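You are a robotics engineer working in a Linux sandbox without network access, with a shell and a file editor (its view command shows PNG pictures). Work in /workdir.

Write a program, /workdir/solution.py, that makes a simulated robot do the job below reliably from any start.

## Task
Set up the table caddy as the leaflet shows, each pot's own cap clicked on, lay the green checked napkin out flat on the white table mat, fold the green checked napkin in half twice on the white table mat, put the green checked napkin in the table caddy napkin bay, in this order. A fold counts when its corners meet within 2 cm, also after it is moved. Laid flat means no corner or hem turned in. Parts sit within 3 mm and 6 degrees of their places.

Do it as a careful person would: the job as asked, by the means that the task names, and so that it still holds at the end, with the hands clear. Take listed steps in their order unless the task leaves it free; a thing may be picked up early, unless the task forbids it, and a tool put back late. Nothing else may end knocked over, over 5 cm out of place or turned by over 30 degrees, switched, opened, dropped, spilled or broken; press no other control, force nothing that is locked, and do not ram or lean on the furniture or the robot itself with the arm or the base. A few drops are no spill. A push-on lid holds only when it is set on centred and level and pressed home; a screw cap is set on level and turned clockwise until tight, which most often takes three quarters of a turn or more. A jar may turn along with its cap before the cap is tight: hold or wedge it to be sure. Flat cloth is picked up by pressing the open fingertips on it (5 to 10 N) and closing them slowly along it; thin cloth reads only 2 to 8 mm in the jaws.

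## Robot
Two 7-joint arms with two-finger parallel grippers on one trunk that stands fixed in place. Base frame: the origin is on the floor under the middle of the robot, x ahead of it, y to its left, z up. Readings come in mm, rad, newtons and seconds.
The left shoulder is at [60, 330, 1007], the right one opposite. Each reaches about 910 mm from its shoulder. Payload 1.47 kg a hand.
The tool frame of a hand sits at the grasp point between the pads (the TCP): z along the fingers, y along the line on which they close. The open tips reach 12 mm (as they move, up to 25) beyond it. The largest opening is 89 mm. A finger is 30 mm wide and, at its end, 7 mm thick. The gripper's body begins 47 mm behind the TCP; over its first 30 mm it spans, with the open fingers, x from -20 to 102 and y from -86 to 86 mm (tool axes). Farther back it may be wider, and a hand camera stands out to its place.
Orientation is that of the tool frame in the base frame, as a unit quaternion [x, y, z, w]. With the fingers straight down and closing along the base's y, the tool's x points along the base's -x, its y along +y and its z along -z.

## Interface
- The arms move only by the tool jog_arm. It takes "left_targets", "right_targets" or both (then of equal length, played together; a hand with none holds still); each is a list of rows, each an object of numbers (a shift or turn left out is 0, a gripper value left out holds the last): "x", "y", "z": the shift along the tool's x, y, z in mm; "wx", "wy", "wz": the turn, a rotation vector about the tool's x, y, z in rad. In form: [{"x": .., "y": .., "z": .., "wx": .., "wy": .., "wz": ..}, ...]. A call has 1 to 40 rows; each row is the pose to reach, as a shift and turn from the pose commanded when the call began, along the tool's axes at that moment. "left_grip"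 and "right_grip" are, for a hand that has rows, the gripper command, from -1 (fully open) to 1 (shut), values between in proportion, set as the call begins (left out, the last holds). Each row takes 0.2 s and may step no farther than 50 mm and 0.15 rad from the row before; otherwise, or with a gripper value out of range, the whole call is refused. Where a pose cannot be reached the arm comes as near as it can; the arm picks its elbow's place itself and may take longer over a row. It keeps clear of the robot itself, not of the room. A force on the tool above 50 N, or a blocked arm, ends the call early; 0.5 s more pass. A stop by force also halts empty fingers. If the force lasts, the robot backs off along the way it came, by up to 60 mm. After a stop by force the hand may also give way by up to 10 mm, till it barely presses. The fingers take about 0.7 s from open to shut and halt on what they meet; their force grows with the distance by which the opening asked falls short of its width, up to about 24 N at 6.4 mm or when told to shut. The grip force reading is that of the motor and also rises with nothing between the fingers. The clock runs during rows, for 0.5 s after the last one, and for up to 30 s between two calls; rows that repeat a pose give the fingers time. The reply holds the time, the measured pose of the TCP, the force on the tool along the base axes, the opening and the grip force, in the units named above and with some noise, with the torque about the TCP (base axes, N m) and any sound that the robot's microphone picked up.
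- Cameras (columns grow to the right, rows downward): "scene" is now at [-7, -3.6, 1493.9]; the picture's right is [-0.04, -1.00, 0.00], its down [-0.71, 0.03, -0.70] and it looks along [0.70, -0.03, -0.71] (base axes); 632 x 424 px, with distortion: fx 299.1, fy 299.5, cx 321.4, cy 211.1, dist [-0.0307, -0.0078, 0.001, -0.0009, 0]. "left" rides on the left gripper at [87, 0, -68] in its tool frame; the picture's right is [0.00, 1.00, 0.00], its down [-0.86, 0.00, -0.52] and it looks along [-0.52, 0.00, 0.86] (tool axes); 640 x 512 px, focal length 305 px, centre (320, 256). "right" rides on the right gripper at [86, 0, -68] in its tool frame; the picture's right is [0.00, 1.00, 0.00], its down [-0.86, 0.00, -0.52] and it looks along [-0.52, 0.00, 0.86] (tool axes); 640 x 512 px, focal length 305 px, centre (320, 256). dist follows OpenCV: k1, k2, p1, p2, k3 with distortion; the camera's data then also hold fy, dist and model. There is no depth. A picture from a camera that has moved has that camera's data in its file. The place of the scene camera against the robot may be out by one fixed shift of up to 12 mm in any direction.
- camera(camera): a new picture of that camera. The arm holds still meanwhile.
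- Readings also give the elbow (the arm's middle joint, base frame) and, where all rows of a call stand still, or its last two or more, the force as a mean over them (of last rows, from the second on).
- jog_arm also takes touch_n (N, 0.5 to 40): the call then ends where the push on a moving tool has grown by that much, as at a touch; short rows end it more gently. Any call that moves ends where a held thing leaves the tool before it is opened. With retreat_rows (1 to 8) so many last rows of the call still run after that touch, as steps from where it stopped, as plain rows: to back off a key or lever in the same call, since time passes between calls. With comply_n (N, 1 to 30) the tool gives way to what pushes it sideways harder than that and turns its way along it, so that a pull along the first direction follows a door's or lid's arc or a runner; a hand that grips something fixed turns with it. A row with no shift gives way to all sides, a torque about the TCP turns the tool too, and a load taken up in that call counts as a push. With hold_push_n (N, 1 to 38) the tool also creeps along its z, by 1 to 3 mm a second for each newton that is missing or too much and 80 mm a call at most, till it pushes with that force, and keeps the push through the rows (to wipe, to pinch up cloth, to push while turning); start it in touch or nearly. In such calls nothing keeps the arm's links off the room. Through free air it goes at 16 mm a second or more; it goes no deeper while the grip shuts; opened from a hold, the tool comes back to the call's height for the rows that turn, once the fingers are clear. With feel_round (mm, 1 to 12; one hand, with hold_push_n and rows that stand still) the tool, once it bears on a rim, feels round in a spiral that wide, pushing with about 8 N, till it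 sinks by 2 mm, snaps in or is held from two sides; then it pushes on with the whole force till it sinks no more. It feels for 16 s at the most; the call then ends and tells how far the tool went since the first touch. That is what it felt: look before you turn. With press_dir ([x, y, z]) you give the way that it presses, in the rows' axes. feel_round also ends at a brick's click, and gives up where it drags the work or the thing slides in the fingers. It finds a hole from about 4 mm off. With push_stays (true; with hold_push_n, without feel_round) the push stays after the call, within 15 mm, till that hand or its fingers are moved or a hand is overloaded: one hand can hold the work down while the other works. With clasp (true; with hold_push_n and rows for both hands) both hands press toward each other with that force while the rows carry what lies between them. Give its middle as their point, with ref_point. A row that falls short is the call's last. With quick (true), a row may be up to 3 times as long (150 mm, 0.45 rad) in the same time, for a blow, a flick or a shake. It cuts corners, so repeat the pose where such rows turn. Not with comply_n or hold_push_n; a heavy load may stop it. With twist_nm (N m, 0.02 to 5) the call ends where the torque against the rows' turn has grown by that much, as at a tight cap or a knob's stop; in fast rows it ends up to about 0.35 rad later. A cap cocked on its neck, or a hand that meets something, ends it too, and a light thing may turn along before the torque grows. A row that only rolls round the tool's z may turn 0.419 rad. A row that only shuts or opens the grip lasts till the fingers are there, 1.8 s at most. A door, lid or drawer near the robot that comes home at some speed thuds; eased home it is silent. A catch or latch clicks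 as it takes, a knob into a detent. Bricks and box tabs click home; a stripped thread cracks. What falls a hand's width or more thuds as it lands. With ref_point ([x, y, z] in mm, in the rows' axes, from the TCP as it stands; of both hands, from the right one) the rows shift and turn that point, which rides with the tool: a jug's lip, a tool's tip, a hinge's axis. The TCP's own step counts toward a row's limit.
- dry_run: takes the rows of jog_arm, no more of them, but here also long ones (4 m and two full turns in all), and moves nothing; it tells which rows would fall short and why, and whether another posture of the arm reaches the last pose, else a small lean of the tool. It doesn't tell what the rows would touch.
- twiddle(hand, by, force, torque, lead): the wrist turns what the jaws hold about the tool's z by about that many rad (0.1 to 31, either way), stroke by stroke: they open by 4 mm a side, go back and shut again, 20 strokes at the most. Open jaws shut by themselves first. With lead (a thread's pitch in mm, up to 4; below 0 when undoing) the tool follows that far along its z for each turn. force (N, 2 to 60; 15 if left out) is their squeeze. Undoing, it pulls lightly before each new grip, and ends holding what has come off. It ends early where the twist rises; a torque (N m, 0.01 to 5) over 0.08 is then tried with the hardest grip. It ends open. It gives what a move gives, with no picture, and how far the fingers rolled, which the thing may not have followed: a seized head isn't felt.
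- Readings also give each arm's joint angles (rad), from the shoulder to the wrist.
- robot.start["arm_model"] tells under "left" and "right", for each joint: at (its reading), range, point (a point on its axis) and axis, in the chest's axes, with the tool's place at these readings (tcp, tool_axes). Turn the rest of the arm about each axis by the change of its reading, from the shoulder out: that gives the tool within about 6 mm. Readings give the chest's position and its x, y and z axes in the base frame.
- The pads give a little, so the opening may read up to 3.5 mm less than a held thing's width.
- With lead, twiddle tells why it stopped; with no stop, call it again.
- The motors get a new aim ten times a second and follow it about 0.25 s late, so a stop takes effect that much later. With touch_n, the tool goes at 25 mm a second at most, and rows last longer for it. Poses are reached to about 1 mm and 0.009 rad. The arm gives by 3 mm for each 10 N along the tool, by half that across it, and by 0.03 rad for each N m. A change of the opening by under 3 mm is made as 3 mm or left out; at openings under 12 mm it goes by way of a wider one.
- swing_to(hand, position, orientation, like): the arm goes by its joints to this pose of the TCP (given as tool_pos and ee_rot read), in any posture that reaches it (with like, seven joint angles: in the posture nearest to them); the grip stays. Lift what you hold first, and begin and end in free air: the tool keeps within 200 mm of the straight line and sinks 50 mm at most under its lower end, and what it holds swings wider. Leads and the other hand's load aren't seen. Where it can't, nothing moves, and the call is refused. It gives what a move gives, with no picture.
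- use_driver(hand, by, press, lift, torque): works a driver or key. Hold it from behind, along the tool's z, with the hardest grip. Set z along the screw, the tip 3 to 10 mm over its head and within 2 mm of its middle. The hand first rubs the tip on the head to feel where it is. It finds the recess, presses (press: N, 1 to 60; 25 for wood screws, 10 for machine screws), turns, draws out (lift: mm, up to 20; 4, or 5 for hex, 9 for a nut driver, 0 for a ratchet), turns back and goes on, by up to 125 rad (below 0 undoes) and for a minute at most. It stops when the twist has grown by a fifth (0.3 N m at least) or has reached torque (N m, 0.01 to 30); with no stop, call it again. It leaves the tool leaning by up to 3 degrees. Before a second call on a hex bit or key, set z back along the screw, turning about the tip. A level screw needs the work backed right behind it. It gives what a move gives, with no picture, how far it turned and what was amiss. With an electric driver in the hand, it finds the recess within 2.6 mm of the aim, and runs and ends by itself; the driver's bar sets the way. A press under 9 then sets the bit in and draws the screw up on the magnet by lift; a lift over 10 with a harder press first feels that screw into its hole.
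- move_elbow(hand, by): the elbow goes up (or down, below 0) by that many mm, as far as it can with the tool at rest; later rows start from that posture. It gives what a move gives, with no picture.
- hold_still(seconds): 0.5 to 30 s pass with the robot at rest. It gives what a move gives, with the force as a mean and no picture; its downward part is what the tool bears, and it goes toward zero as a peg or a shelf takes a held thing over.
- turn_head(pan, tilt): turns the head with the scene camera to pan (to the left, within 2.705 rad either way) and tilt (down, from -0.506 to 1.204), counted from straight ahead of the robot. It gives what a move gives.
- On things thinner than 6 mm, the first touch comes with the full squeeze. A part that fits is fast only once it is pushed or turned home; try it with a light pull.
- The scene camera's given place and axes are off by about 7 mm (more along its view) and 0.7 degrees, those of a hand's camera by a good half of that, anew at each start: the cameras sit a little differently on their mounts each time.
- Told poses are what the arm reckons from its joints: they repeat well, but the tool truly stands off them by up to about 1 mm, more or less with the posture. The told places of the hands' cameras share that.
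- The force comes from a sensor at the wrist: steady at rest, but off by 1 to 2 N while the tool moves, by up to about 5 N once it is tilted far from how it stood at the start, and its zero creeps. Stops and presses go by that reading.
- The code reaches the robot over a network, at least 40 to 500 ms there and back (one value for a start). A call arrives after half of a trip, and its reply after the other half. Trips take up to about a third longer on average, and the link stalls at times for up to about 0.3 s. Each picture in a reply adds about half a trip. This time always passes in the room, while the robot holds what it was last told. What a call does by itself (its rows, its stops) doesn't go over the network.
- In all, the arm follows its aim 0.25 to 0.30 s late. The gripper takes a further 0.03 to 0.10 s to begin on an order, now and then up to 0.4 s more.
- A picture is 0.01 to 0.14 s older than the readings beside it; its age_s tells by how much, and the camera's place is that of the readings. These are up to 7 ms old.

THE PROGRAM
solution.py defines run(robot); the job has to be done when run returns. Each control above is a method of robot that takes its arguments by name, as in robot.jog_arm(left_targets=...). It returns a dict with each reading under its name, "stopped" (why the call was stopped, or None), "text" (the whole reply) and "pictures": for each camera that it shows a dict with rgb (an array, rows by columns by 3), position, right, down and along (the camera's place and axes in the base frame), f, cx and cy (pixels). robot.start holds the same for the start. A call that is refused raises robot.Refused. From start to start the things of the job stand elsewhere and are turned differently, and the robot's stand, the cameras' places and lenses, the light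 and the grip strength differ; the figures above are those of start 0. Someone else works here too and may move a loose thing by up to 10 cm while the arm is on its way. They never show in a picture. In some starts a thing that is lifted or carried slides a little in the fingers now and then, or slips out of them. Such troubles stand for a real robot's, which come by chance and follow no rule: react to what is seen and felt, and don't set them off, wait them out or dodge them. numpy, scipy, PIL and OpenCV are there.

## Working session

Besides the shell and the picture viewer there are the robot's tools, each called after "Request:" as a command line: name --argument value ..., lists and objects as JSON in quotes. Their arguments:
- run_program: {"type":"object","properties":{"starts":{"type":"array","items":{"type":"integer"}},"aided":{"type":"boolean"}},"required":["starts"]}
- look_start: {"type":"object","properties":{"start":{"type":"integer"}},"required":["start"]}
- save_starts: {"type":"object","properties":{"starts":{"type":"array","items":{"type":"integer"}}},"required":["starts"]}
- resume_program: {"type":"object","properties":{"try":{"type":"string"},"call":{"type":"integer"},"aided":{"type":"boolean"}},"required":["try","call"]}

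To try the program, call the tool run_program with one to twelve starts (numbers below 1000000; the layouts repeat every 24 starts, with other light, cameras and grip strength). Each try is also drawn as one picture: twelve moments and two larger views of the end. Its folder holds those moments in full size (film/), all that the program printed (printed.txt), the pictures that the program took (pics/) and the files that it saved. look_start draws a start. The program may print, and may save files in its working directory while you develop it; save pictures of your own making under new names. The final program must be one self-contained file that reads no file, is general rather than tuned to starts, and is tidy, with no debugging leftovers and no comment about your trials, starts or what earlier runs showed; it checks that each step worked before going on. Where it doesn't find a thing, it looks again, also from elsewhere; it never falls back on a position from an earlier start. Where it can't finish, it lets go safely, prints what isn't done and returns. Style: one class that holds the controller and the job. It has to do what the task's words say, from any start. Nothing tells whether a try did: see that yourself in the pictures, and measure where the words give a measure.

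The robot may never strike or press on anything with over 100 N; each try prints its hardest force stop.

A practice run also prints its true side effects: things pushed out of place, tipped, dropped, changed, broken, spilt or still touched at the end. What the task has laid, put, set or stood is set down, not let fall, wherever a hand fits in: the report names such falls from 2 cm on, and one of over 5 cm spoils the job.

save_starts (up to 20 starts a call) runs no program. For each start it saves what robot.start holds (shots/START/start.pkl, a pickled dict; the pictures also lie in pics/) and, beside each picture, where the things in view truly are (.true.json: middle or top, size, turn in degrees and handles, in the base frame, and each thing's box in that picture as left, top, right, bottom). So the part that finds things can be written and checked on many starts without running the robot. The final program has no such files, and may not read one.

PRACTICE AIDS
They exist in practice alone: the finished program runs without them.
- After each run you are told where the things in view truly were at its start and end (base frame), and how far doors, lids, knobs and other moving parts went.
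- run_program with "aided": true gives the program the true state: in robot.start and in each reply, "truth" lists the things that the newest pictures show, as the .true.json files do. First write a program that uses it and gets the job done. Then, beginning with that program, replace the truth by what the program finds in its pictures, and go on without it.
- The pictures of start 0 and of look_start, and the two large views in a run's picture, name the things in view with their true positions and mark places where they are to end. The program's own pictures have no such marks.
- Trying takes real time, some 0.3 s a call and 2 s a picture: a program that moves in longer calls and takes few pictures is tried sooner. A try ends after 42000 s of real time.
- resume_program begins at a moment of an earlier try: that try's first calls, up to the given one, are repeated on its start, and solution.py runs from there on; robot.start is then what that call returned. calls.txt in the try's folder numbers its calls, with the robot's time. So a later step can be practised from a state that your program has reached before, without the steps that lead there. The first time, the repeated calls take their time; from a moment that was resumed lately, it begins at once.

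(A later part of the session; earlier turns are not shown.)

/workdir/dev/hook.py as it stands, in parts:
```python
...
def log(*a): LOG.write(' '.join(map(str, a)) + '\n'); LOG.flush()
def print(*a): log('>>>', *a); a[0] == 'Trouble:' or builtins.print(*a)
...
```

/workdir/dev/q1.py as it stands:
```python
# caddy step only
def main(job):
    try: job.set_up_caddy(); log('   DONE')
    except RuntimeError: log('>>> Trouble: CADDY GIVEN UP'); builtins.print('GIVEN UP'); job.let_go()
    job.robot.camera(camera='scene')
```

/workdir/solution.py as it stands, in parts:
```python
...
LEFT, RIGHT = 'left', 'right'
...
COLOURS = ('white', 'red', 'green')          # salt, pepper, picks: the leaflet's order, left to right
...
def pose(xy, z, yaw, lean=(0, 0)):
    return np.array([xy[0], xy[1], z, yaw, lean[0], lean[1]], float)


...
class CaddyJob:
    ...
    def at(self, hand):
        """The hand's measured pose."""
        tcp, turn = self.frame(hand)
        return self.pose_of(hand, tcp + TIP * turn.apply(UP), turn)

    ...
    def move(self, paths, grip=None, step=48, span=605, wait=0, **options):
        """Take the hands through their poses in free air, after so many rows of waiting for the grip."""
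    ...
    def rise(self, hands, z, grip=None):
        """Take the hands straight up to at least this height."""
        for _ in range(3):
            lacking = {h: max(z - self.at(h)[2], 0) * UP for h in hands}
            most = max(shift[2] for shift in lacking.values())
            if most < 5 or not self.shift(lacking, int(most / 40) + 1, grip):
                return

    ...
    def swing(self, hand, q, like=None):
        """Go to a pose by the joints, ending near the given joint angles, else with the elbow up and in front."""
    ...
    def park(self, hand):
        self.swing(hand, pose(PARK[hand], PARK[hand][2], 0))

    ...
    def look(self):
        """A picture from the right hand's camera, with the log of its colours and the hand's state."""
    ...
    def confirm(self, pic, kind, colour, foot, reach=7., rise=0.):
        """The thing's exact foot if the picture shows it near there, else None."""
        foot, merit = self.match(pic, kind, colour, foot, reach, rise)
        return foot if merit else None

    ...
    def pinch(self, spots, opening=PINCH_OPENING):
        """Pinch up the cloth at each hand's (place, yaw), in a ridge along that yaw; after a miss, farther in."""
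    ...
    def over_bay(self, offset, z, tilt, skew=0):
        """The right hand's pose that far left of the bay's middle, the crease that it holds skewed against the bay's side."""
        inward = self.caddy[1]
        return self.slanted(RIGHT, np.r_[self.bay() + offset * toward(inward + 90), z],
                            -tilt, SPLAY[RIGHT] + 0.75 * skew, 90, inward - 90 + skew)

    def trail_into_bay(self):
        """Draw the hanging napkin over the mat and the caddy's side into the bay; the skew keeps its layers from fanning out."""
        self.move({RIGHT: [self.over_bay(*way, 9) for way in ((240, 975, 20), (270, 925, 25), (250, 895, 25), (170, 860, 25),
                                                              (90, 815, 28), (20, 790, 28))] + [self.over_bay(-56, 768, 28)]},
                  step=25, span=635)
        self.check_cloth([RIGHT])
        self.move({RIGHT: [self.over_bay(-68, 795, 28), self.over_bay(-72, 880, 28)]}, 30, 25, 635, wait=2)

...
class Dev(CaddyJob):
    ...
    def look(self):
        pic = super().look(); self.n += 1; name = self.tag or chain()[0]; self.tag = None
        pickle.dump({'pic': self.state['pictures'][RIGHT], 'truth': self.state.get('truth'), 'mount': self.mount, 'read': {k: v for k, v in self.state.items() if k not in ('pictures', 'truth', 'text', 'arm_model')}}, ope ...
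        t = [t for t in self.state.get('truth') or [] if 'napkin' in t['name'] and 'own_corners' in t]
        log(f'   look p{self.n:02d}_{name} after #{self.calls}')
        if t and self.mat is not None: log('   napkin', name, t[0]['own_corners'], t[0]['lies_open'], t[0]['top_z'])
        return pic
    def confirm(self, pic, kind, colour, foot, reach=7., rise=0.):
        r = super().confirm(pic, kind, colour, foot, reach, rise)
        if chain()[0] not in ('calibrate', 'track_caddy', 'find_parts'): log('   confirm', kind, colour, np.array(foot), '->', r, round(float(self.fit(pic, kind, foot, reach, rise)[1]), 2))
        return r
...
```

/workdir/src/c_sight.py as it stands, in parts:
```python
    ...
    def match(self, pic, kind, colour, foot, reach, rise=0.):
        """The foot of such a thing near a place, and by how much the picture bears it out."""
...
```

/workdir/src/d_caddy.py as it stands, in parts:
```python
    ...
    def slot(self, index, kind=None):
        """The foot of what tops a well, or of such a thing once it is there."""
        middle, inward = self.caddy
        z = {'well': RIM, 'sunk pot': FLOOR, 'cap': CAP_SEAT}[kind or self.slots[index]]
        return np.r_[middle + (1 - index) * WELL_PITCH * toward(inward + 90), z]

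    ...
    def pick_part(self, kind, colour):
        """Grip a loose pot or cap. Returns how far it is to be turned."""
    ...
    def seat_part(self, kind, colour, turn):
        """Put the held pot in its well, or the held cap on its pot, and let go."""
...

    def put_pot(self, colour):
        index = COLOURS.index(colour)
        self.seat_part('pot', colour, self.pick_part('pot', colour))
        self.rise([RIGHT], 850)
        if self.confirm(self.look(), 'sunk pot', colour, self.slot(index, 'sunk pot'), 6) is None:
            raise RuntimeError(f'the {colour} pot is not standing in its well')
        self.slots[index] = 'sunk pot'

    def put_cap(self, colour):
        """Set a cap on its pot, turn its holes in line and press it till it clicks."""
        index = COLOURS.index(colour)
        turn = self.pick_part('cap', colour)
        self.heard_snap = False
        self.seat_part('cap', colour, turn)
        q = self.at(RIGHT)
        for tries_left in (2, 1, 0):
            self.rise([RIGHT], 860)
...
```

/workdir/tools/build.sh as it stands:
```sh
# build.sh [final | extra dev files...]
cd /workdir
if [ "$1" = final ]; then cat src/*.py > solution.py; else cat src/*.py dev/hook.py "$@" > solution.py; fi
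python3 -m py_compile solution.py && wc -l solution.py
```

View /workdir/view/a.png

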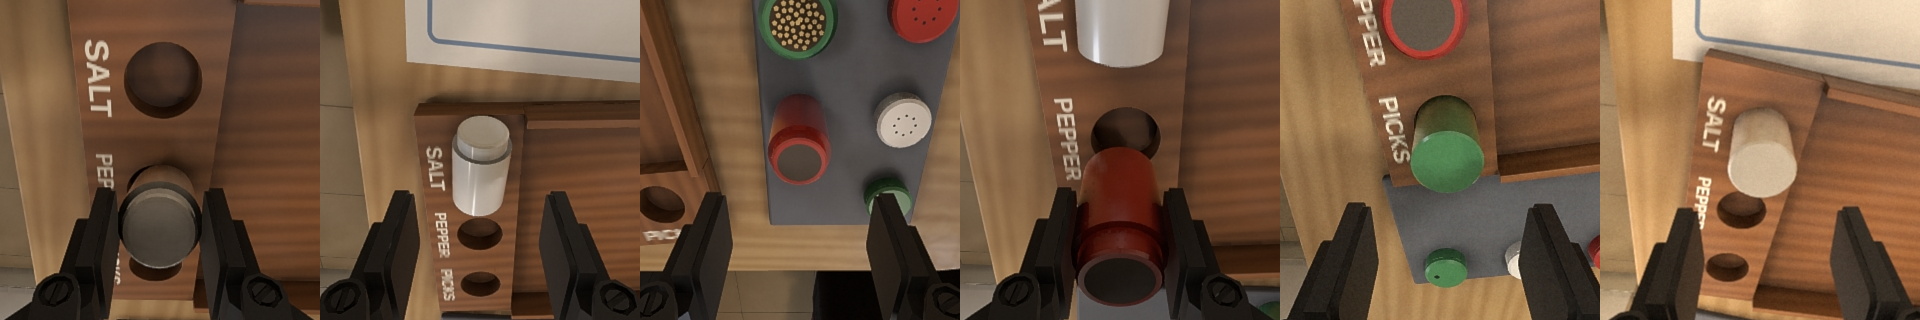

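```bash
cd /workdir; python3 - <<'E'
p='src/d_caddy.py'; s=open(p).read()
a=s.index("    def put_pot("); b=s.index("    def put_cap(")
s=s[:a]+'''    def put_pot(self, colour):
        """Set a pot in its well and check from two sides that it stands there."""
        index = COLOURS.index(colour)
        self.seat_part('pot', colour, self.pick_part('pot', colour))
        self.rise([RIGHT], 850)
        foot, yaw = self.slot(index, 'sunk pot'), self.at(RIGHT)[3]
        for turn in (0, -55):
            self.move({RIGHT: [pose(foot, 850, yaw + turn)]})
            if self.confirm(self.look(), 'sunk pot', colour, foot, 6) is None:
                raise RuntimeError(f'the {colour} pot is not standing in its well')
        self.slots[index] = 'sunk pot'

'''+s[b:]
open(p,'w').write(s)
E
bash tools/build.sh dev/q1.py; python3 -m py_compile solution.py && echo ok
```

```text
1566 solution.py
ok
```

Request:
run_program --starts '[206,210,211,212,213,214,215,216,217,218]' --aided true

```text
start 206: the program ran to its end; ended at 267 s after 149 calls; force stops 0; side effects: none; picture: runs/042_start206/film.png
truly, at the start (base frame, mm): wooden table caddy middle [698.0, -219.0, 756.0], turned -84.0 degrees; salt cellar middle [610.0, -417.0, 778.0], turned -180.0 degrees; pepper pot middle [680.0, -417.0, 778.0], turned -180.0 degrees; toothpick pot middle [750.0, -416.0, 778.0], turned -180.0 degrees; white pot cap middle [681.0, -487.0, 755.0], turned -180.0 degrees; red pot cap middle [751.0, -486.0, 755.0], turned -180.0 degrees; green pot cap middle [611.0, -487.0, 755.0], turned -180.0 degrees; green checked napkin middle [688.0, 350.0, 759.0], its own corners [[692.0, 364.0, 741.0], [604.0, 409.0, 741.0], [657.0, 300.0, 741.0], [834.0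, 322.0, 741.0]], 25% lying open; white table mat top [735.0, 79.0, 740.0], turned -90.0 degrees; table caddy napkin bay top [731.0, -216.0, 746.0], turned -84.0 degrees
truly, at the end (base frame, mm): wooden table caddy middle [699.0, -219.0, 756.0], turned -84.0 degrees; salt cellar middle [593.0, -164.0, 776.0], turned -92.0 degrees; pepper pot middle [599.0, -229.0, 776.0], turned 18.0 degrees; toothpick pot middle [606.0, -295.0, 776.0], turned -83.0 degrees; white pot cap middle [593.0, -164.0, 804.0], turned -83.0 degrees; red pot cap middle [599.0, -229.0, 804.0], turned -84.0 degrees; green pot cap middle [606.0, -295.0, 804.0], turned -84.0 degrees; green checked napkin middle [688.0, 350.0, 759.0], its own corners [[692.0, 364.0, 741.0], [604.0, 409.0, 741.0], [657.0, 300.0, 741.0], [834.0, 322.0, 741.0]], 25% lying open; white table mat top [735.0, 79.0, 740.0], turned -90.0 degrees; table caddy napkin bay top [731.0, -216.0, 746.0], turned -84.0 degrees; little grey board middle [682.0, -450.0, 744.0], turned -90.0 degrees

start 210: the program ran to its end; ended at 174 s after 105 calls; force stops 0; side effects: none; picture: runs/042_start210/film.png
truly, at the start (base frame, mm): wooden table caddy middle [731.0, -244.0, 756.0], turned -91.0 degrees; salt cellar middle [619.0, -434.0, 778.0], turned -171.0 degrees; pepper pot middle [688.0, -423.0, 778.0], turned -171.0 degrees; toothpick pot middle [757.0, -413.0, 778.0], turned -171.0 degrees; white pot cap middle [699.0, -493.0, 755.0], turned -171.0 degrees; red pot cap middle [768.0, -482.0, 755.0], turned -171.0 degrees; green pot cap middle [629.0, -503.0, 755.0], turned -171.0 degrees; green checked napkin middle [688.0, 350.0, 759.0], its own corners [[692.0, 364.0, 741.0],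 [604.0, 409.0, 741.0], [657.0, 300.0, 741.0], [834.0, 322.0, 741.0]], 25% lying open; white table mat top [735.0, 79.0, 740.0], turned -90.0 degrees; table caddy napkin bay top [764.0, -244.0, 746.0], turned -91.0 degrees
truly, at the end (base frame, mm): wooden table caddy middle [731.0, -243.0, 756.0], turned -91.0 degrees; salt cellar middle [633.0, -176.0, 776.0], turned -91.0 degrees; pepper pot middle [632.0, -242.0, 776.0], turned -90.0 degrees; toothpick pot middle [631.0, -308.0, 776.0], turned -90.0 degrees; white pot cap middle [633.0, -176.0, 804.0], turned -90.0 degrees; red pot cap middle [632.0, -242.0, 804.0], turned -91.0 degrees; green pot cap middle [631.0, -308.0, 804.0], turned -93.0 degrees; green checked napkin middle [688.0, 350.0, 759.0], its own corners [[692.0, 364.0, 741.0], [604.0, 409.0, 741.0], [657.0, 300.0, 741.0], [834.0, 322.0, 741.0]], 25% lying open; white table mat top [735.0, 79.0, 740.0], turned -90.0 degrees; table caddy napkin bay top [764.0, -244.0, 746.0], turned -91.0 degrees; little grey board middle [695.0, -457.0, 744.0], turned -82.0 degrees

start 211: the program ran to its end; ended at 183 s after 104 calls; force stops 0; side effects: none; picture: runs/042_start211/film.png
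truly, at the start (base frame, mm): wooden table caddy middle [696.0, -233.0, 756.0], turned -105.0 degrees; salt cellar middle [605.0, -418.0, 778.0], turned 180.0 degrees; pepper pot middle [675.0, -418.0, 778.0], turned 180.0 degrees; toothpick pot middle [745.0, -418.0, 778.0], turned 180.0 degrees; white pot cap middle [675.0, -488.0, 755.0], turned -180.0 degrees; red pot cap middle [745.0, -488.0, 755.0], turned -180.0 degrees; green pot cap middle [605.0, -488.0, 755.0], turned -180.0 degrees; green checked napkin middle [688.0, 351.0, 759.0], its own corners [[692.0, 364.0, 741.0], [603.0, 409.0, 741.0], [656.0, 300.0, 741.0], [834.0, 322.0, 741.0]], 25% lying open; white table mat top [735.0, 79.0, 740.0], turned -90.0 degrees; table caddy napkin bay top [727.0, -242.0, 746.0], turned -105.0 degrees; little grey board middle [675.0, -453.0, 744.0], turned -90.0 degrees
truly, at the end (base frame, mm): wooden table caddy middle [696.0, -233.0, 756.0], turned -105.0 degrees; salt cellar middle [617.0, -143.0, 776.0], turned -99.0 degrees; pepper pot middle [600.0, -207.0, 776.0], turned -106.0 degrees; toothpick pot middle [583.0, -270.0, 776.0], turned -104.0 degrees; white pot cap middle [617.0, -143.0, 804.0], turned -105.0 degrees; red pot cap middle [600.0, -207.0, 804.0], turned -105.0 degrees; green pot cap middle [583.0, -270.0, 804.0], turned -107.0 degrees; green checked napkin middle [688.0, 351.0, 759.0], its own corners [[692.0, 364.0, 741.0], [603.0, 409.0, 741.0], [656.0, 300.0, 741.0], [834.0, 322.0, 741.0]], 25% lying open; white table mat top [735.0, 79.0, 740.0], turned -90.0 degrees; table caddy napkin bay top [728.0, -242.0, 746.0], turned -105.0 degrees; little grey board middle [676.0, -454.0, 744.0], turned -90.0 degrees

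start 212: the program ran to its end; ended at 198 s after 117 calls; force stops 0; side effects: none; picture: runs/042_start212/film.png
truly, at the start (base frame, mm): wooden table caddy middle [739.0, -227.0, 756.0], turned -99.0 degrees; salt cellar middle [605.0, -418.0, 778.0], turned 180.0 degrees; pepper pot middle [675.0, -418.0, 778.0], turned 180.0 degrees; toothpick pot middle [745.0, -418.0, 778.0], turned 180.0 degrees; white pot cap middle [675.0, -488.0, 755.0], turned 180.0 degrees; red pot cap middle [745.0, -488.0, 755.0], turned 180.0 degrees; green pot cap middle [605.0, -488.0, 755.0], turned 180.0 degrees; green checked napkin middle [688.0, 350.0, 759.0], its own corners [[692.0, 364.0, 741.0], [604.0, 409.0, 741.0], [657.0, 300.0, 741.0], [834.0, 322.0, 741.0]], 25% lying open; white table mat top [735.0, 79.0, 740.0], turned -90.0 degrees; table caddy napkin bay top [771.0, -232.0, 746.0], turned -99.0 degrees
truly, at the end (base frame, mm): wooden table caddy middle [739.0, -227.0, 756.0], turned -99.0 degrees; salt cellar middle [651.0, -146.0, 776.0], turned -100.0 degrees; pepper pot middle [641.0, -211.0, 776.0], turned -99.0 degrees; toothpick pot middle [630.0, -276.0, 776.0], turned -99.0 degrees; white pot cap middle [651.0, -146.0, 804.0], turned -99.0 degrees; red pot cap middle [641.0, -211.0, 804.0], turned -99.0 degrees; green pot cap middle [630.0, -276.0, 804.0], turned -101.0 degrees; green checked napkin middle [688.0, 350.0, 759.0], its own corners [[692.0, 364.0, 741.0], [604.0, 409.0, 741.0], [657.0, 300.0, 741.0], [834.0, 322.0, 741.0]], 25% lying open; white table mat top [735.0, 79.0, 740.0], turned -90.0 degrees; table caddy napkin bay top [772.0, -232.0, 746.0], turned -99.0 degrees; little grey board middle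 [676.0, -454.0, 744.0], turned -90.0 degrees

start 213: the program ran to its end; ended at 213 s after 105 calls; force stops 0; side effects: none; picture: runs/042_start213/film.png
truly, at the start (base frame, mm): wooden table caddy middle [723.0, -235.0, 756.0], turned -95.0 degrees; salt cellar middle [605.0, -418.0, 778.0], turned 180.0 degrees; pepper pot middle [675.0, -418.0, 778.0], turned 180.0 degrees; toothpick pot middle [745.0, -418.0, 778.0], turned 180.0 degrees; white pot cap middle [675.0, -488.0, 755.0], turned 180.0 degrees; red pot cap middle [745.0, -488.0, 755.0], turned 180.0 degrees; green pot cap middle [605.0, -488.0, 755.0], turned 180.0 degrees; green checked napkin middle [688.0, 350.0, 759.0], its own corners [[692.0, 364.0, 741.0], [604.0, 409.0, 741.0], [657.0, 300.0, 741.0], [834.0, 322.0, 741.0]], 25% lying open; white table mat top [735.0, 79.0, 740.0], turned -90.0 degrees; table caddy napkin bay top [756.0, -237.0, 746.0], turned -95.0 degrees
truly, at the end (base frame, mm): wooden table caddy middle [723.0, -235.0, 756.0], turned -95.0 degrees; salt cellar middle [629.0, -160.0, 776.0], turned -95.0 degrees; pepper pot middle [624.0, -226.0, 776.0], turned -95.0 degrees; toothpick pot middle [618.0, -292.0, 776.0], turned -95.0 degrees; white pot cap middle [629.0, -160.0, 804.0], turned -95.0 degrees; red pot cap middle [624.0, -226.0, 804.0], turned -96.0 degrees; green pot cap middle [618.0, -292.0, 804.0], turned -96.0 degrees; green checked napkin middle [688.0, 350.0, 759.0], its own corners [[692.0, 364.0, 741.0], [604.0, 409.0, 741.0], [657.0, 300.0, 741.0], [834.0, 322.0, 741.0]], 25% lying open; white table mat top [735.0, 79.0, 740.0], turned -90.0 degrees; table caddy napkin bay top [756.0, -237.0, 746.0],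 turned -95.0 degrees; little grey board middle [676.0, -454.0, 744.0], turned -90.0 degrees

start 214: the program ran to its end; ended at 196 s after 111 calls; force stops 0; side effects: none; picture: runs/042_start214/film.png
truly, at the start (base frame, mm): wooden table caddy middle [706.0, -224.0, 756.0], turned -92.0 degrees; salt cellar middle [605.0, -418.0, 778.0], turned 180.0 degrees; pepper pot middle [675.0, -418.0, 778.0], turned 180.0 degrees; toothpick pot middle [745.0, -418.0, 778.0], turned 180.0 degrees; white pot cap middle [675.0, -488.0, 755.0], turned 180.0 degrees; red pot cap middle [745.0, -488.0, 755.0], turned 180.0 degrees; green pot cap middle [605.0, -488.0, 755.0], turned 180.0 degrees; green checked napkin middle [688.0, 350.0, 759.0], its own corners [[692.0, 364.0, 741.0], [604.0, 409.0, 741.0], [657.0, 300.0, 741.0], [834.0, 322.0, 741.0]], 25% lying open; white table mat top [735.0, 79.0, 740.0], turned -90.0 degrees; table caddy napkin bay top [739.0, -225.0, 746.0], turned -92.0 degrees
truly, at the end (base frame, mm): wooden table caddy middle [705.0, -225.0, 756.0], turned -92.0 degrees; salt cellar middle [608.0, -156.0, 776.0], turned -92.0 degrees; pepper pot middle [605.0, -221.0, 776.0], turned -91.0 degrees; toothpick pot middle [603.0, -288.0, 776.0], turned -92.0 degrees; white pot cap middle [608.0, -156.0, 804.0], turned -92.0 degrees; red pot cap middle [605.0, -221.0, 804.0], turned -92.0 degrees; green pot cap middle [603.0, -288.0, 804.0], turned -92.0 degrees; green checked napkin middle [688.0, 350.0, 759.0], its own corners [[692.0, 364.0, 741.0], [604.0, 409.0, 741.0], [657.0, 300.0, 741.0], [834.0, 322.0, 741.0]], 25% lying open; white table mat top [735.0, 79.0, 740.0], turned -90.0 degrees; table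 caddy napkin bay top [738.0, -226.0, 746.0], turned -92.0 degrees; little grey board middle [676.0, -454.0, 744.0], turned -90.0 degrees

start 215: the program ran to its end; ended at 189 s after 105 calls; force stops 0; side effects: none; picture: runs/042_start215/film.png
truly, at the start (base frame, mm): wooden table caddy middle [719.0, -264.0, 756.0], turned -89.0 degrees; salt cellar middle [605.0, -418.0, 778.0], turned 180.0 degrees; pepper pot middle [675.0, -418.0, 778.0], turned 180.0 degrees; toothpick pot middle [745.0, -418.0, 778.0], turned 180.0 degrees; white pot cap middle [675.0, -488.0, 755.0], turned 180.0 degrees; red pot cap middle [745.0, -488.0, 755.0], turned 180.0 degrees; green pot cap middle [605.0, -488.0, 755.0], turned 180.0 degrees; green checked napkin middle [688.0, 350.0, 759.0], its own corners [[692.0, 364.0, 741.0], [604.0, 409.0, 741.0], [657.0, 300.0, 741.0], [834.0, 322.0, 741.0]], 25% lying open; white table mat top [735.0, 79.0, 740.0], turned -90.0 degrees; table caddy napkin bay top [752.0, -263.0, 746.0], turned -89.0 degrees
truly, at the end (base frame, mm): wooden table caddy middle [718.0, -265.0, 756.0], turned -89.0 degrees; salt cellar middle [617.0, -201.0, 776.0], turned -90.0 degrees; pepper pot middle [617.0, -267.0, 776.0], turned -89.0 degrees; toothpick pot middle [619.0, -333.0, 776.0], turned -89.0 degrees; white pot cap middle [617.0, -201.0, 804.0], turned -89.0 degrees; red pot cap middle [617.0, -267.0, 804.0], turned -89.0 degrees; green pot cap middle [619.0, -333.0, 804.0], turned -90.0 degrees; green checked napkin middle [688.0, 350.0, 759.0], its own corners [[692.0, 364.0, 741.0], [604.0, 409.0, 741.0], [657.0, 300.0, 741.0], [834.0, 322.0, 741.0]], 25% lying open; white table mat top [735.0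, 79.0, 740.0], turned -90.0 degrees; table caddy napkin bay top [751.0, -264.0, 746.0], turned -89.0 degrees; little grey board middle [676.0, -454.0, 744.0], turned -90.0 degrees

start 216: the program ran to its end; ended at 194 s after 106 calls; force stops 0; side effects: none; picture: runs/042_start216/film.png
truly, at the start (base frame, mm): wooden table caddy middle [688.0, -230.0, 756.0], turned -96.0 degrees; salt cellar middle [579.0, -414.0, 778.0], turned 173.0 degrees; pepper pot middle [648.0, -422.0, 778.0], turned 173.0 degrees; toothpick pot middle [718.0, -430.0, 778.0], turned 173.0 degrees; white pot cap middle [640.0, -492.0, 755.0], turned 173.0 degrees; red pot cap middle [709.0, -500.0, 755.0], turned 173.0 degrees; green pot cap middle [570.0, -484.0, 755.0], turned 173.0 degrees; green checked napkin middle [688.0, 350.0, 759.0], its own corners [[692.0, 364.0, 741.0], [604.0, 409.0, 741.0], [657.0, 300.0, 741.0], [834.0, 322.0, 741.0]], 25% lying open; white table mat top [735.0, 79.0, 740.0], turned -90.0 degrees; table caddy napkin bay top [721.0, -233.0, 746.0], turned -96.0 degrees
truly, at the end (base frame, mm): wooden table caddy middle [688.0, -231.0, 756.0], turned -97.0 degrees; salt cellar middle [598.0, -154.0, 776.0], turned -97.0 degrees; pepper pot middle [589.0, -219.0, 776.0], turned -94.0 degrees; toothpick pot middle [581.0, -285.0, 776.0], turned -96.0 degrees; white pot cap middle [598.0, -154.0, 804.0], turned -96.0 degrees; red pot cap middle [589.0, -219.0, 804.0], turned -97.0 degrees; green pot cap middle [581.0, -285.0, 804.0], turned -97.0 degrees; green checked napkin middle [688.0, 350.0, 759.0], its own corners [[692.0, 364.0, 741.0], [604.0, 409.0, 741.0], [657.0, 300.0, 741.0], [834.0, 322.0, 741.0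]], 25% lying open; white table mat top [735.0, 79.0, 740.0], turned -90.0 degrees; table caddy napkin bay top [721.0, -236.0, 746.0], turned -97.0 degrees; little grey board middle [644.0, -457.0, 744.0], turned -97.0 degrees

start 217: the program ran to its end; ended at 243 s after 122 calls; force stops 0; side effects: none; picture: runs/042_start217/film.png
truly, at the start (base frame, mm): wooden table caddy middle [696.0, -240.0, 756.0], turned -78.0 degrees; salt cellar middle [605.0, -418.0, 778.0], turned 180.0 degrees; pepper pot middle [675.0, -418.0, 778.0], turned 180.0 degrees; toothpick pot middle [745.0, -418.0, 778.0], turned 180.0 degrees; white pot cap middle [675.0, -488.0, 755.0], turned 180.0 degrees; red pot cap middle [745.0, -488.0, 755.0], turned 180.0 degrees; green pot cap middle [605.0, -488.0, 755.0], turned 180.0 degrees; green checked napkin middle [688.0, 350.0, 759.0], its own corners [[692.0, 364.0, 741.0], [604.0, 409.0, 741.0], [657.0, 300.0, 741.0], [834.0, 322.0, 741.0]], 25% lying open; white table mat top [735.0, 79.0, 740.0], turned -90.0 degrees; table caddy napkin bay top [728.0, -233.0, 746.0], turned -78.0 degrees
truly, at the end (base frame, mm): wooden table caddy middle [696.0, -240.0, 756.0], turned -78.0 degrees; salt cellar middle [586.0, -195.0, 776.0], turned -79.0 degrees; pepper pot middle [599.0, -260.0, 776.0], turned -78.0 degrees; toothpick pot middle [612.0, -324.0, 776.0], turned -39.0 degrees; white pot cap middle [586.0, -195.0, 804.0], turned -80.0 degrees; red pot cap middle [599.0, -260.0, 804.0], turned -79.0 degrees; green pot cap middle [612.0, -324.0, 804.0], turned -82.0 degrees; green checked napkin middle [688.0, 350.0, 759.0], its own corners [[692.0, 364.0, 741.0], [604.0, 409.0, 741.0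], [657.0, 300.0, 741.0], [834.0, 322.0, 741.0]], 25% lying open; white table mat top [735.0, 79.0, 740.0], turned -90.0 degrees; table caddy napkin bay top [729.0, -233.0, 746.0], turned -78.0 degrees; little grey board middle [676.0, -453.0, 744.0], turned -90.0 degrees

start 218: the program ran to its end; ended at 183 s after 104 calls; force stops 1, the hardest at 52 N; side effects: none; picture: runs/042_start218/film.png
truly, at the start (base frame, mm): wooden table caddy middle [729.0, -226.0, 756.0], turned -98.0 degrees; salt cellar middle [620.0, -430.0, 778.0], turned -173.0 degrees; pepper pot middle [689.0, -422.0, 778.0], turned -173.0 degrees; toothpick pot middle [759.0, -414.0, 778.0], turned -173.0 degrees; white pot cap middle [697.0, -491.0, 755.0], turned -173.0 degrees; red pot cap middle [767.0, -483.0, 755.0], turned -173.0 degrees; green pot cap middle [628.0, -499.0, 755.0], turned -173.0 degrees; green checked napkin middle [688.0, 350.0, 759.0], its own corners [[692.0, 364.0, 741.0], [604.0, 409.0, 741.0], [657.0, 300.0, 741.0], [834.0, 322.0, 741.0]], 25% lying open; white table mat top [735.0, 79.0, 740.0], turned -90.0 degrees; table caddy napkin bay top [762.0, -231.0, 746.0], turned -98.0 degrees
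truly, at the end (base frame, mm): wooden table caddy middle [730.0, -226.0, 756.0], turned -98.0 degrees; salt cellar middle [641.0, -146.0, 776.0], turned -100.0 degrees; pepper pot middle [632.0, -212.0, 776.0], turned -99.0 degrees; toothpick pot middle [622.0, -277.0, 776.0], turned -99.0 degrees; white pot cap middle [641.0, -146.0, 804.0], turned -99.0 degrees; red pot cap middle [632.0, -212.0, 804.0], turned -98.0 degrees; green pot cap middle [622.0, -277.0, 804.0], turned -101.0 degrees; green checked napkin middle [688.0, 350.0, 759.0], its own corners [[692.0, 364.0, 741.0], [604.0, 409.0, 741.0], [657.0, 300.0, 741.0], [834.0, 322.0, 741.0]], 25% lying open; white table mat top [735.0, 79.0, 740.0], turned -90.0 degrees; table caddy napkin bay top [763.0, -231.0, 746.0], turned -98.0 degrees; little grey board middle [695.0, -456.0, 744.0], turned -83.0 degrees
```

```bash
cd /workdir; python3 tools/story.py 42 | cut -c1-300; grep -h -B3 -A2 -i 'stopped.*force\|above 50\| 5[0-9]\.[0-9] N' runs/042_start218/log.txt | cut -c1-230 | head -12; grep -h -B12 'Trouble' runs/042_start217/log.txt | grep -v look | cut -c1-170 | head -14; python3 - <<'E'
import glob,re,collections
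C=collections.defaultdict(list)
for d in sorted(glob.glob('runs/042*')):
    n=0
    for l in open(d+'/log.txt'):
        m=re.match(r'\s+look p(\d+)_(\S+)',l)
        if m: n=n+1 if m[2]=='put_pot' else 0
        m=re.match(r'\s+confirm sunk pot (\S+) .*-> (.*) (\S+)$',l)
        if m and n: C[m[1],n].append(float(m[3]))
for k,v in sorted(C.items()): print(k,sorted(v))
E
```

```text
206 [SLIP #29 carry] DONE
210 DONE
211 DONE
212 DONE
213 DONE
214 DONE
215 DONE
216 DONE
217 [SLIP #44 carry] DONE
218 DONE
   turn 0.3
#67 t=117 move<put_cap r[642,-148,817,81,0,0] w=0.0 Fz=0.0 e=-306
#68 t=121 shift<put_cap r[645,-147,812,81,0,0] w=0.0 Fz=25.5 e=-305
#69 t=124 shift<put_cap r[648,-147,813,81,1,0] w=0.0 Fz=4.5 e=-304 ! heard: snap ! stopped in row 11 (right hand): the force on the tool passed its limit at 52 N (the readings are from after th
#70 t=125 shift<rise r[649,-146,857,81,1,0] w=0.0 Fz=0.4 e=-304
#71 t=129 move<pick_part r[768,-484,824,7,10,1] w=58.0 Fz=0.4 e=-395
   confirm sunk pot red [ 598.5 -261.3  746. ] -> [ 598.7 -261.3  746. ] 0.45
#37 t=76 move<put_pot r[599,-261,850,46,0,0] w=52.0 Fz=-0.4 e=-329
   confirm sunk pot red [ 598.5 -261.3  746. ] -> [ 598.2 -261.3  746. ] 0.38
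#39 t=79 move<pick_part r[744,-419,848,0,2,0] w=58.0 Fz=0.0 e=-365
   confirm pot green [ 744.3 -419.   748. ] -> [ 744.  -419.3  747.9] 0.37
#41 t=80 move<pick_part r[744,-420,820,0,2,0] w=58.0 Fz=-0.5 e=-364
#42 t=83 shift<pick_part r[745,-420,776,0,2,0] w=58.0 Fz=-0.1 e=-365
#43 t=84 shift<grip r[745,-419,775,0,2,0] w=35.9 Fz=-0.1 e=-365
#44 t=86 move<carry r[706,-401,809,31,2,1] w=0.0 Fz=0.1 e=-370 ! stopped in row 7 (right hand): the held thing left the tool; the commanded pose is now the measured one
>>> Trouble: a move was stopped: stopped in row 7 (right hand): the held thing left the tool; the commanded pose is now the measured one
('green', 1) [0.44, 0.46, 0.47, 0.48, 0.48, 0.48, 0.5, 0.5, 0.51, 0.52]
('green', 2) [0.39, 0.41, 0.42, 0.43, 0.43, 0.45, 0.45, 0.45, 0.46, 0.46]
('red', 1) [0.45, 0.45, 0.46, 0.47, 0.48, 0.49, 0.49, 0.49, 0.49, 0.52]
('red', 2) [0.38, 0.38, 0.4, 0.41, 0.41, 0.41, 0.44, 0.44, 0.44, 0.45]
('white', 1) [0.37, 0.39, 0.4, 0.4, 0.4, 0.42, 0.43, 0.44, 0.44, 0.44]
('white', 2) [0.35, 0.38, 0.38, 0.38, 0.39, 0.4, 0.41, 0.41, 0.41, 0.42]
```

```bash
cd /workdir; cat > dev/m2.py <<'E'
def main(job):
    job.caddy = (np.array([600., -230]), 8.); job.edge = 505.; job.mat = np.array([735, 79.]); job.holds_cloth = lambda h: True
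    job.park(LEFT); job.park(RIGHT)
    job.pinch({LEFT: (np.array([720, 230.]), 90), RIGHT: (np.array([720, -50.]), 90)})
    seq = iter([False, True, True]); job.holds_cloth = lambda h: next(seq, True)
    job.pinch({RIGHT: (np.array([700, 60.]), 39)}, 50)
    job.swing(RIGHT, job.over_bay(160, 1000, 0)); job.trail_into_bay(); log('MOCK OK')
E
bash tools/build.sh dev/m2.py; R=runs/031_start66; timeout 300 python3 tools/mock.py 18 $R/p0[123]_*.pkl 2>&1 | tail -3; f=$(ls -t log.txt /tmp/*/log.txt /tmp/log.txt 2>/dev/null | head -1); echo $f; tail -22 $f | cut -c1-130
bash tools/build.sh final; python3 -m py_compile solution.py && grep -c 'truth\|pickle\|open(' solution.py; awk 'length>135' solution.py | wc -l; rm -rf old/src43; cp -r src old/src43; md5sum solution.py
```

```text
1568 solution.py
ok 23 calls 33.0 s /tmp/tmpsmq_e_v8 warn []
/tmp/tmpsmq_e_v8/log.txt
#3 t=7 move<hover l[720,230,755,90,0,0] w=44.0 Fz=0.0 e=266 r[720,-50,760,90,0,18] w=44.0 Fz=0.0 e=-282
#4 t=8 shift<press_on l[720,230,743,90,0,0] w=44.0 Fz=0.0 e=266
#5 t=9 shift<press_on l[720,230,743,90,0,0] w=44.0 Fz=0.0 e=266
#6 t=10 shift<pinch l[720,230,743,90,0,0] w=2.0 Fz=0.0 e=266
#7 t=10 shift<press_on r[720,-50,748,90,0,18] w=44.0 Fz=0.0 e=-282
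#8 t=12 shift<press_on r[720,-50,748,90,0,18] w=44.0 Fz=0.0 e=-281
#9 t=12 shift<pinch r[720,-50,748,90,0,18] w=2.0 Fz=0.0 e=-281
#10 t=13 shift<pinch l[720,230,768,90,0,0] w=2.0 Fz=0.0 e=267 r[720,-50,773,90,0,18] w=2.0 Fz=0.0 e=-282
#11 t=16 move<hover r[700,60,759,39,11,9] w=50.0 Fz=0.0 e=-194
#12 t=16 shift<press_on r[700,60,747,39,11,9] w=50.0 Fz=0.0 e=-194
#13 t=17 shift<press_on r[700,60,747,39,11,9] w=50.0 Fz=0.0 e=-193
#14 t=18 shift<pinch r[700,60,747,39,11,9] w=2.0 Fz=0.0 e=-193
#15 t=19 shift<pinch r[700,60,772,39,11,9] w=2.0 Fz=0.0 e=-195
#16 t=20 move<hover r[700,60,759,39,11,9] w=50.0 Fz=0.0 e=-194
#17 t=21 shift<press_on r[700,60,747,39,11,9] w=50.0 Fz=0.0 e=-194
#18 t=22 shift<press_on r[700,60,747,39,11,9] w=50.0 Fz=0.0 e=-193
#19 t=23 shift<pinch r[700,60,747,39,11,9] w=2.0 Fz=0.0 e=-193
#20 t=24 shift<pinch r[700,60,772,39,11,9] w=2.0 Fz=0.0 e=-195
#21 t=26 swing r[710,-53,1000,8,17,3] w=2.0 Fz=0.0 e=-243
#22 t=31 move<trail_into_bay r[740,-267,768,4,13,29] w=2.0 Fz=0.0 e=-381
#23 t=33 move<trail_into_bay r[743,-283,880,4,13,29] w=30.0 Fz=0.0 e=-379
MOCK OK
1489 solution.py
0
1
12933f5d1e99249ba91c92652f1a636a  solution.py
```

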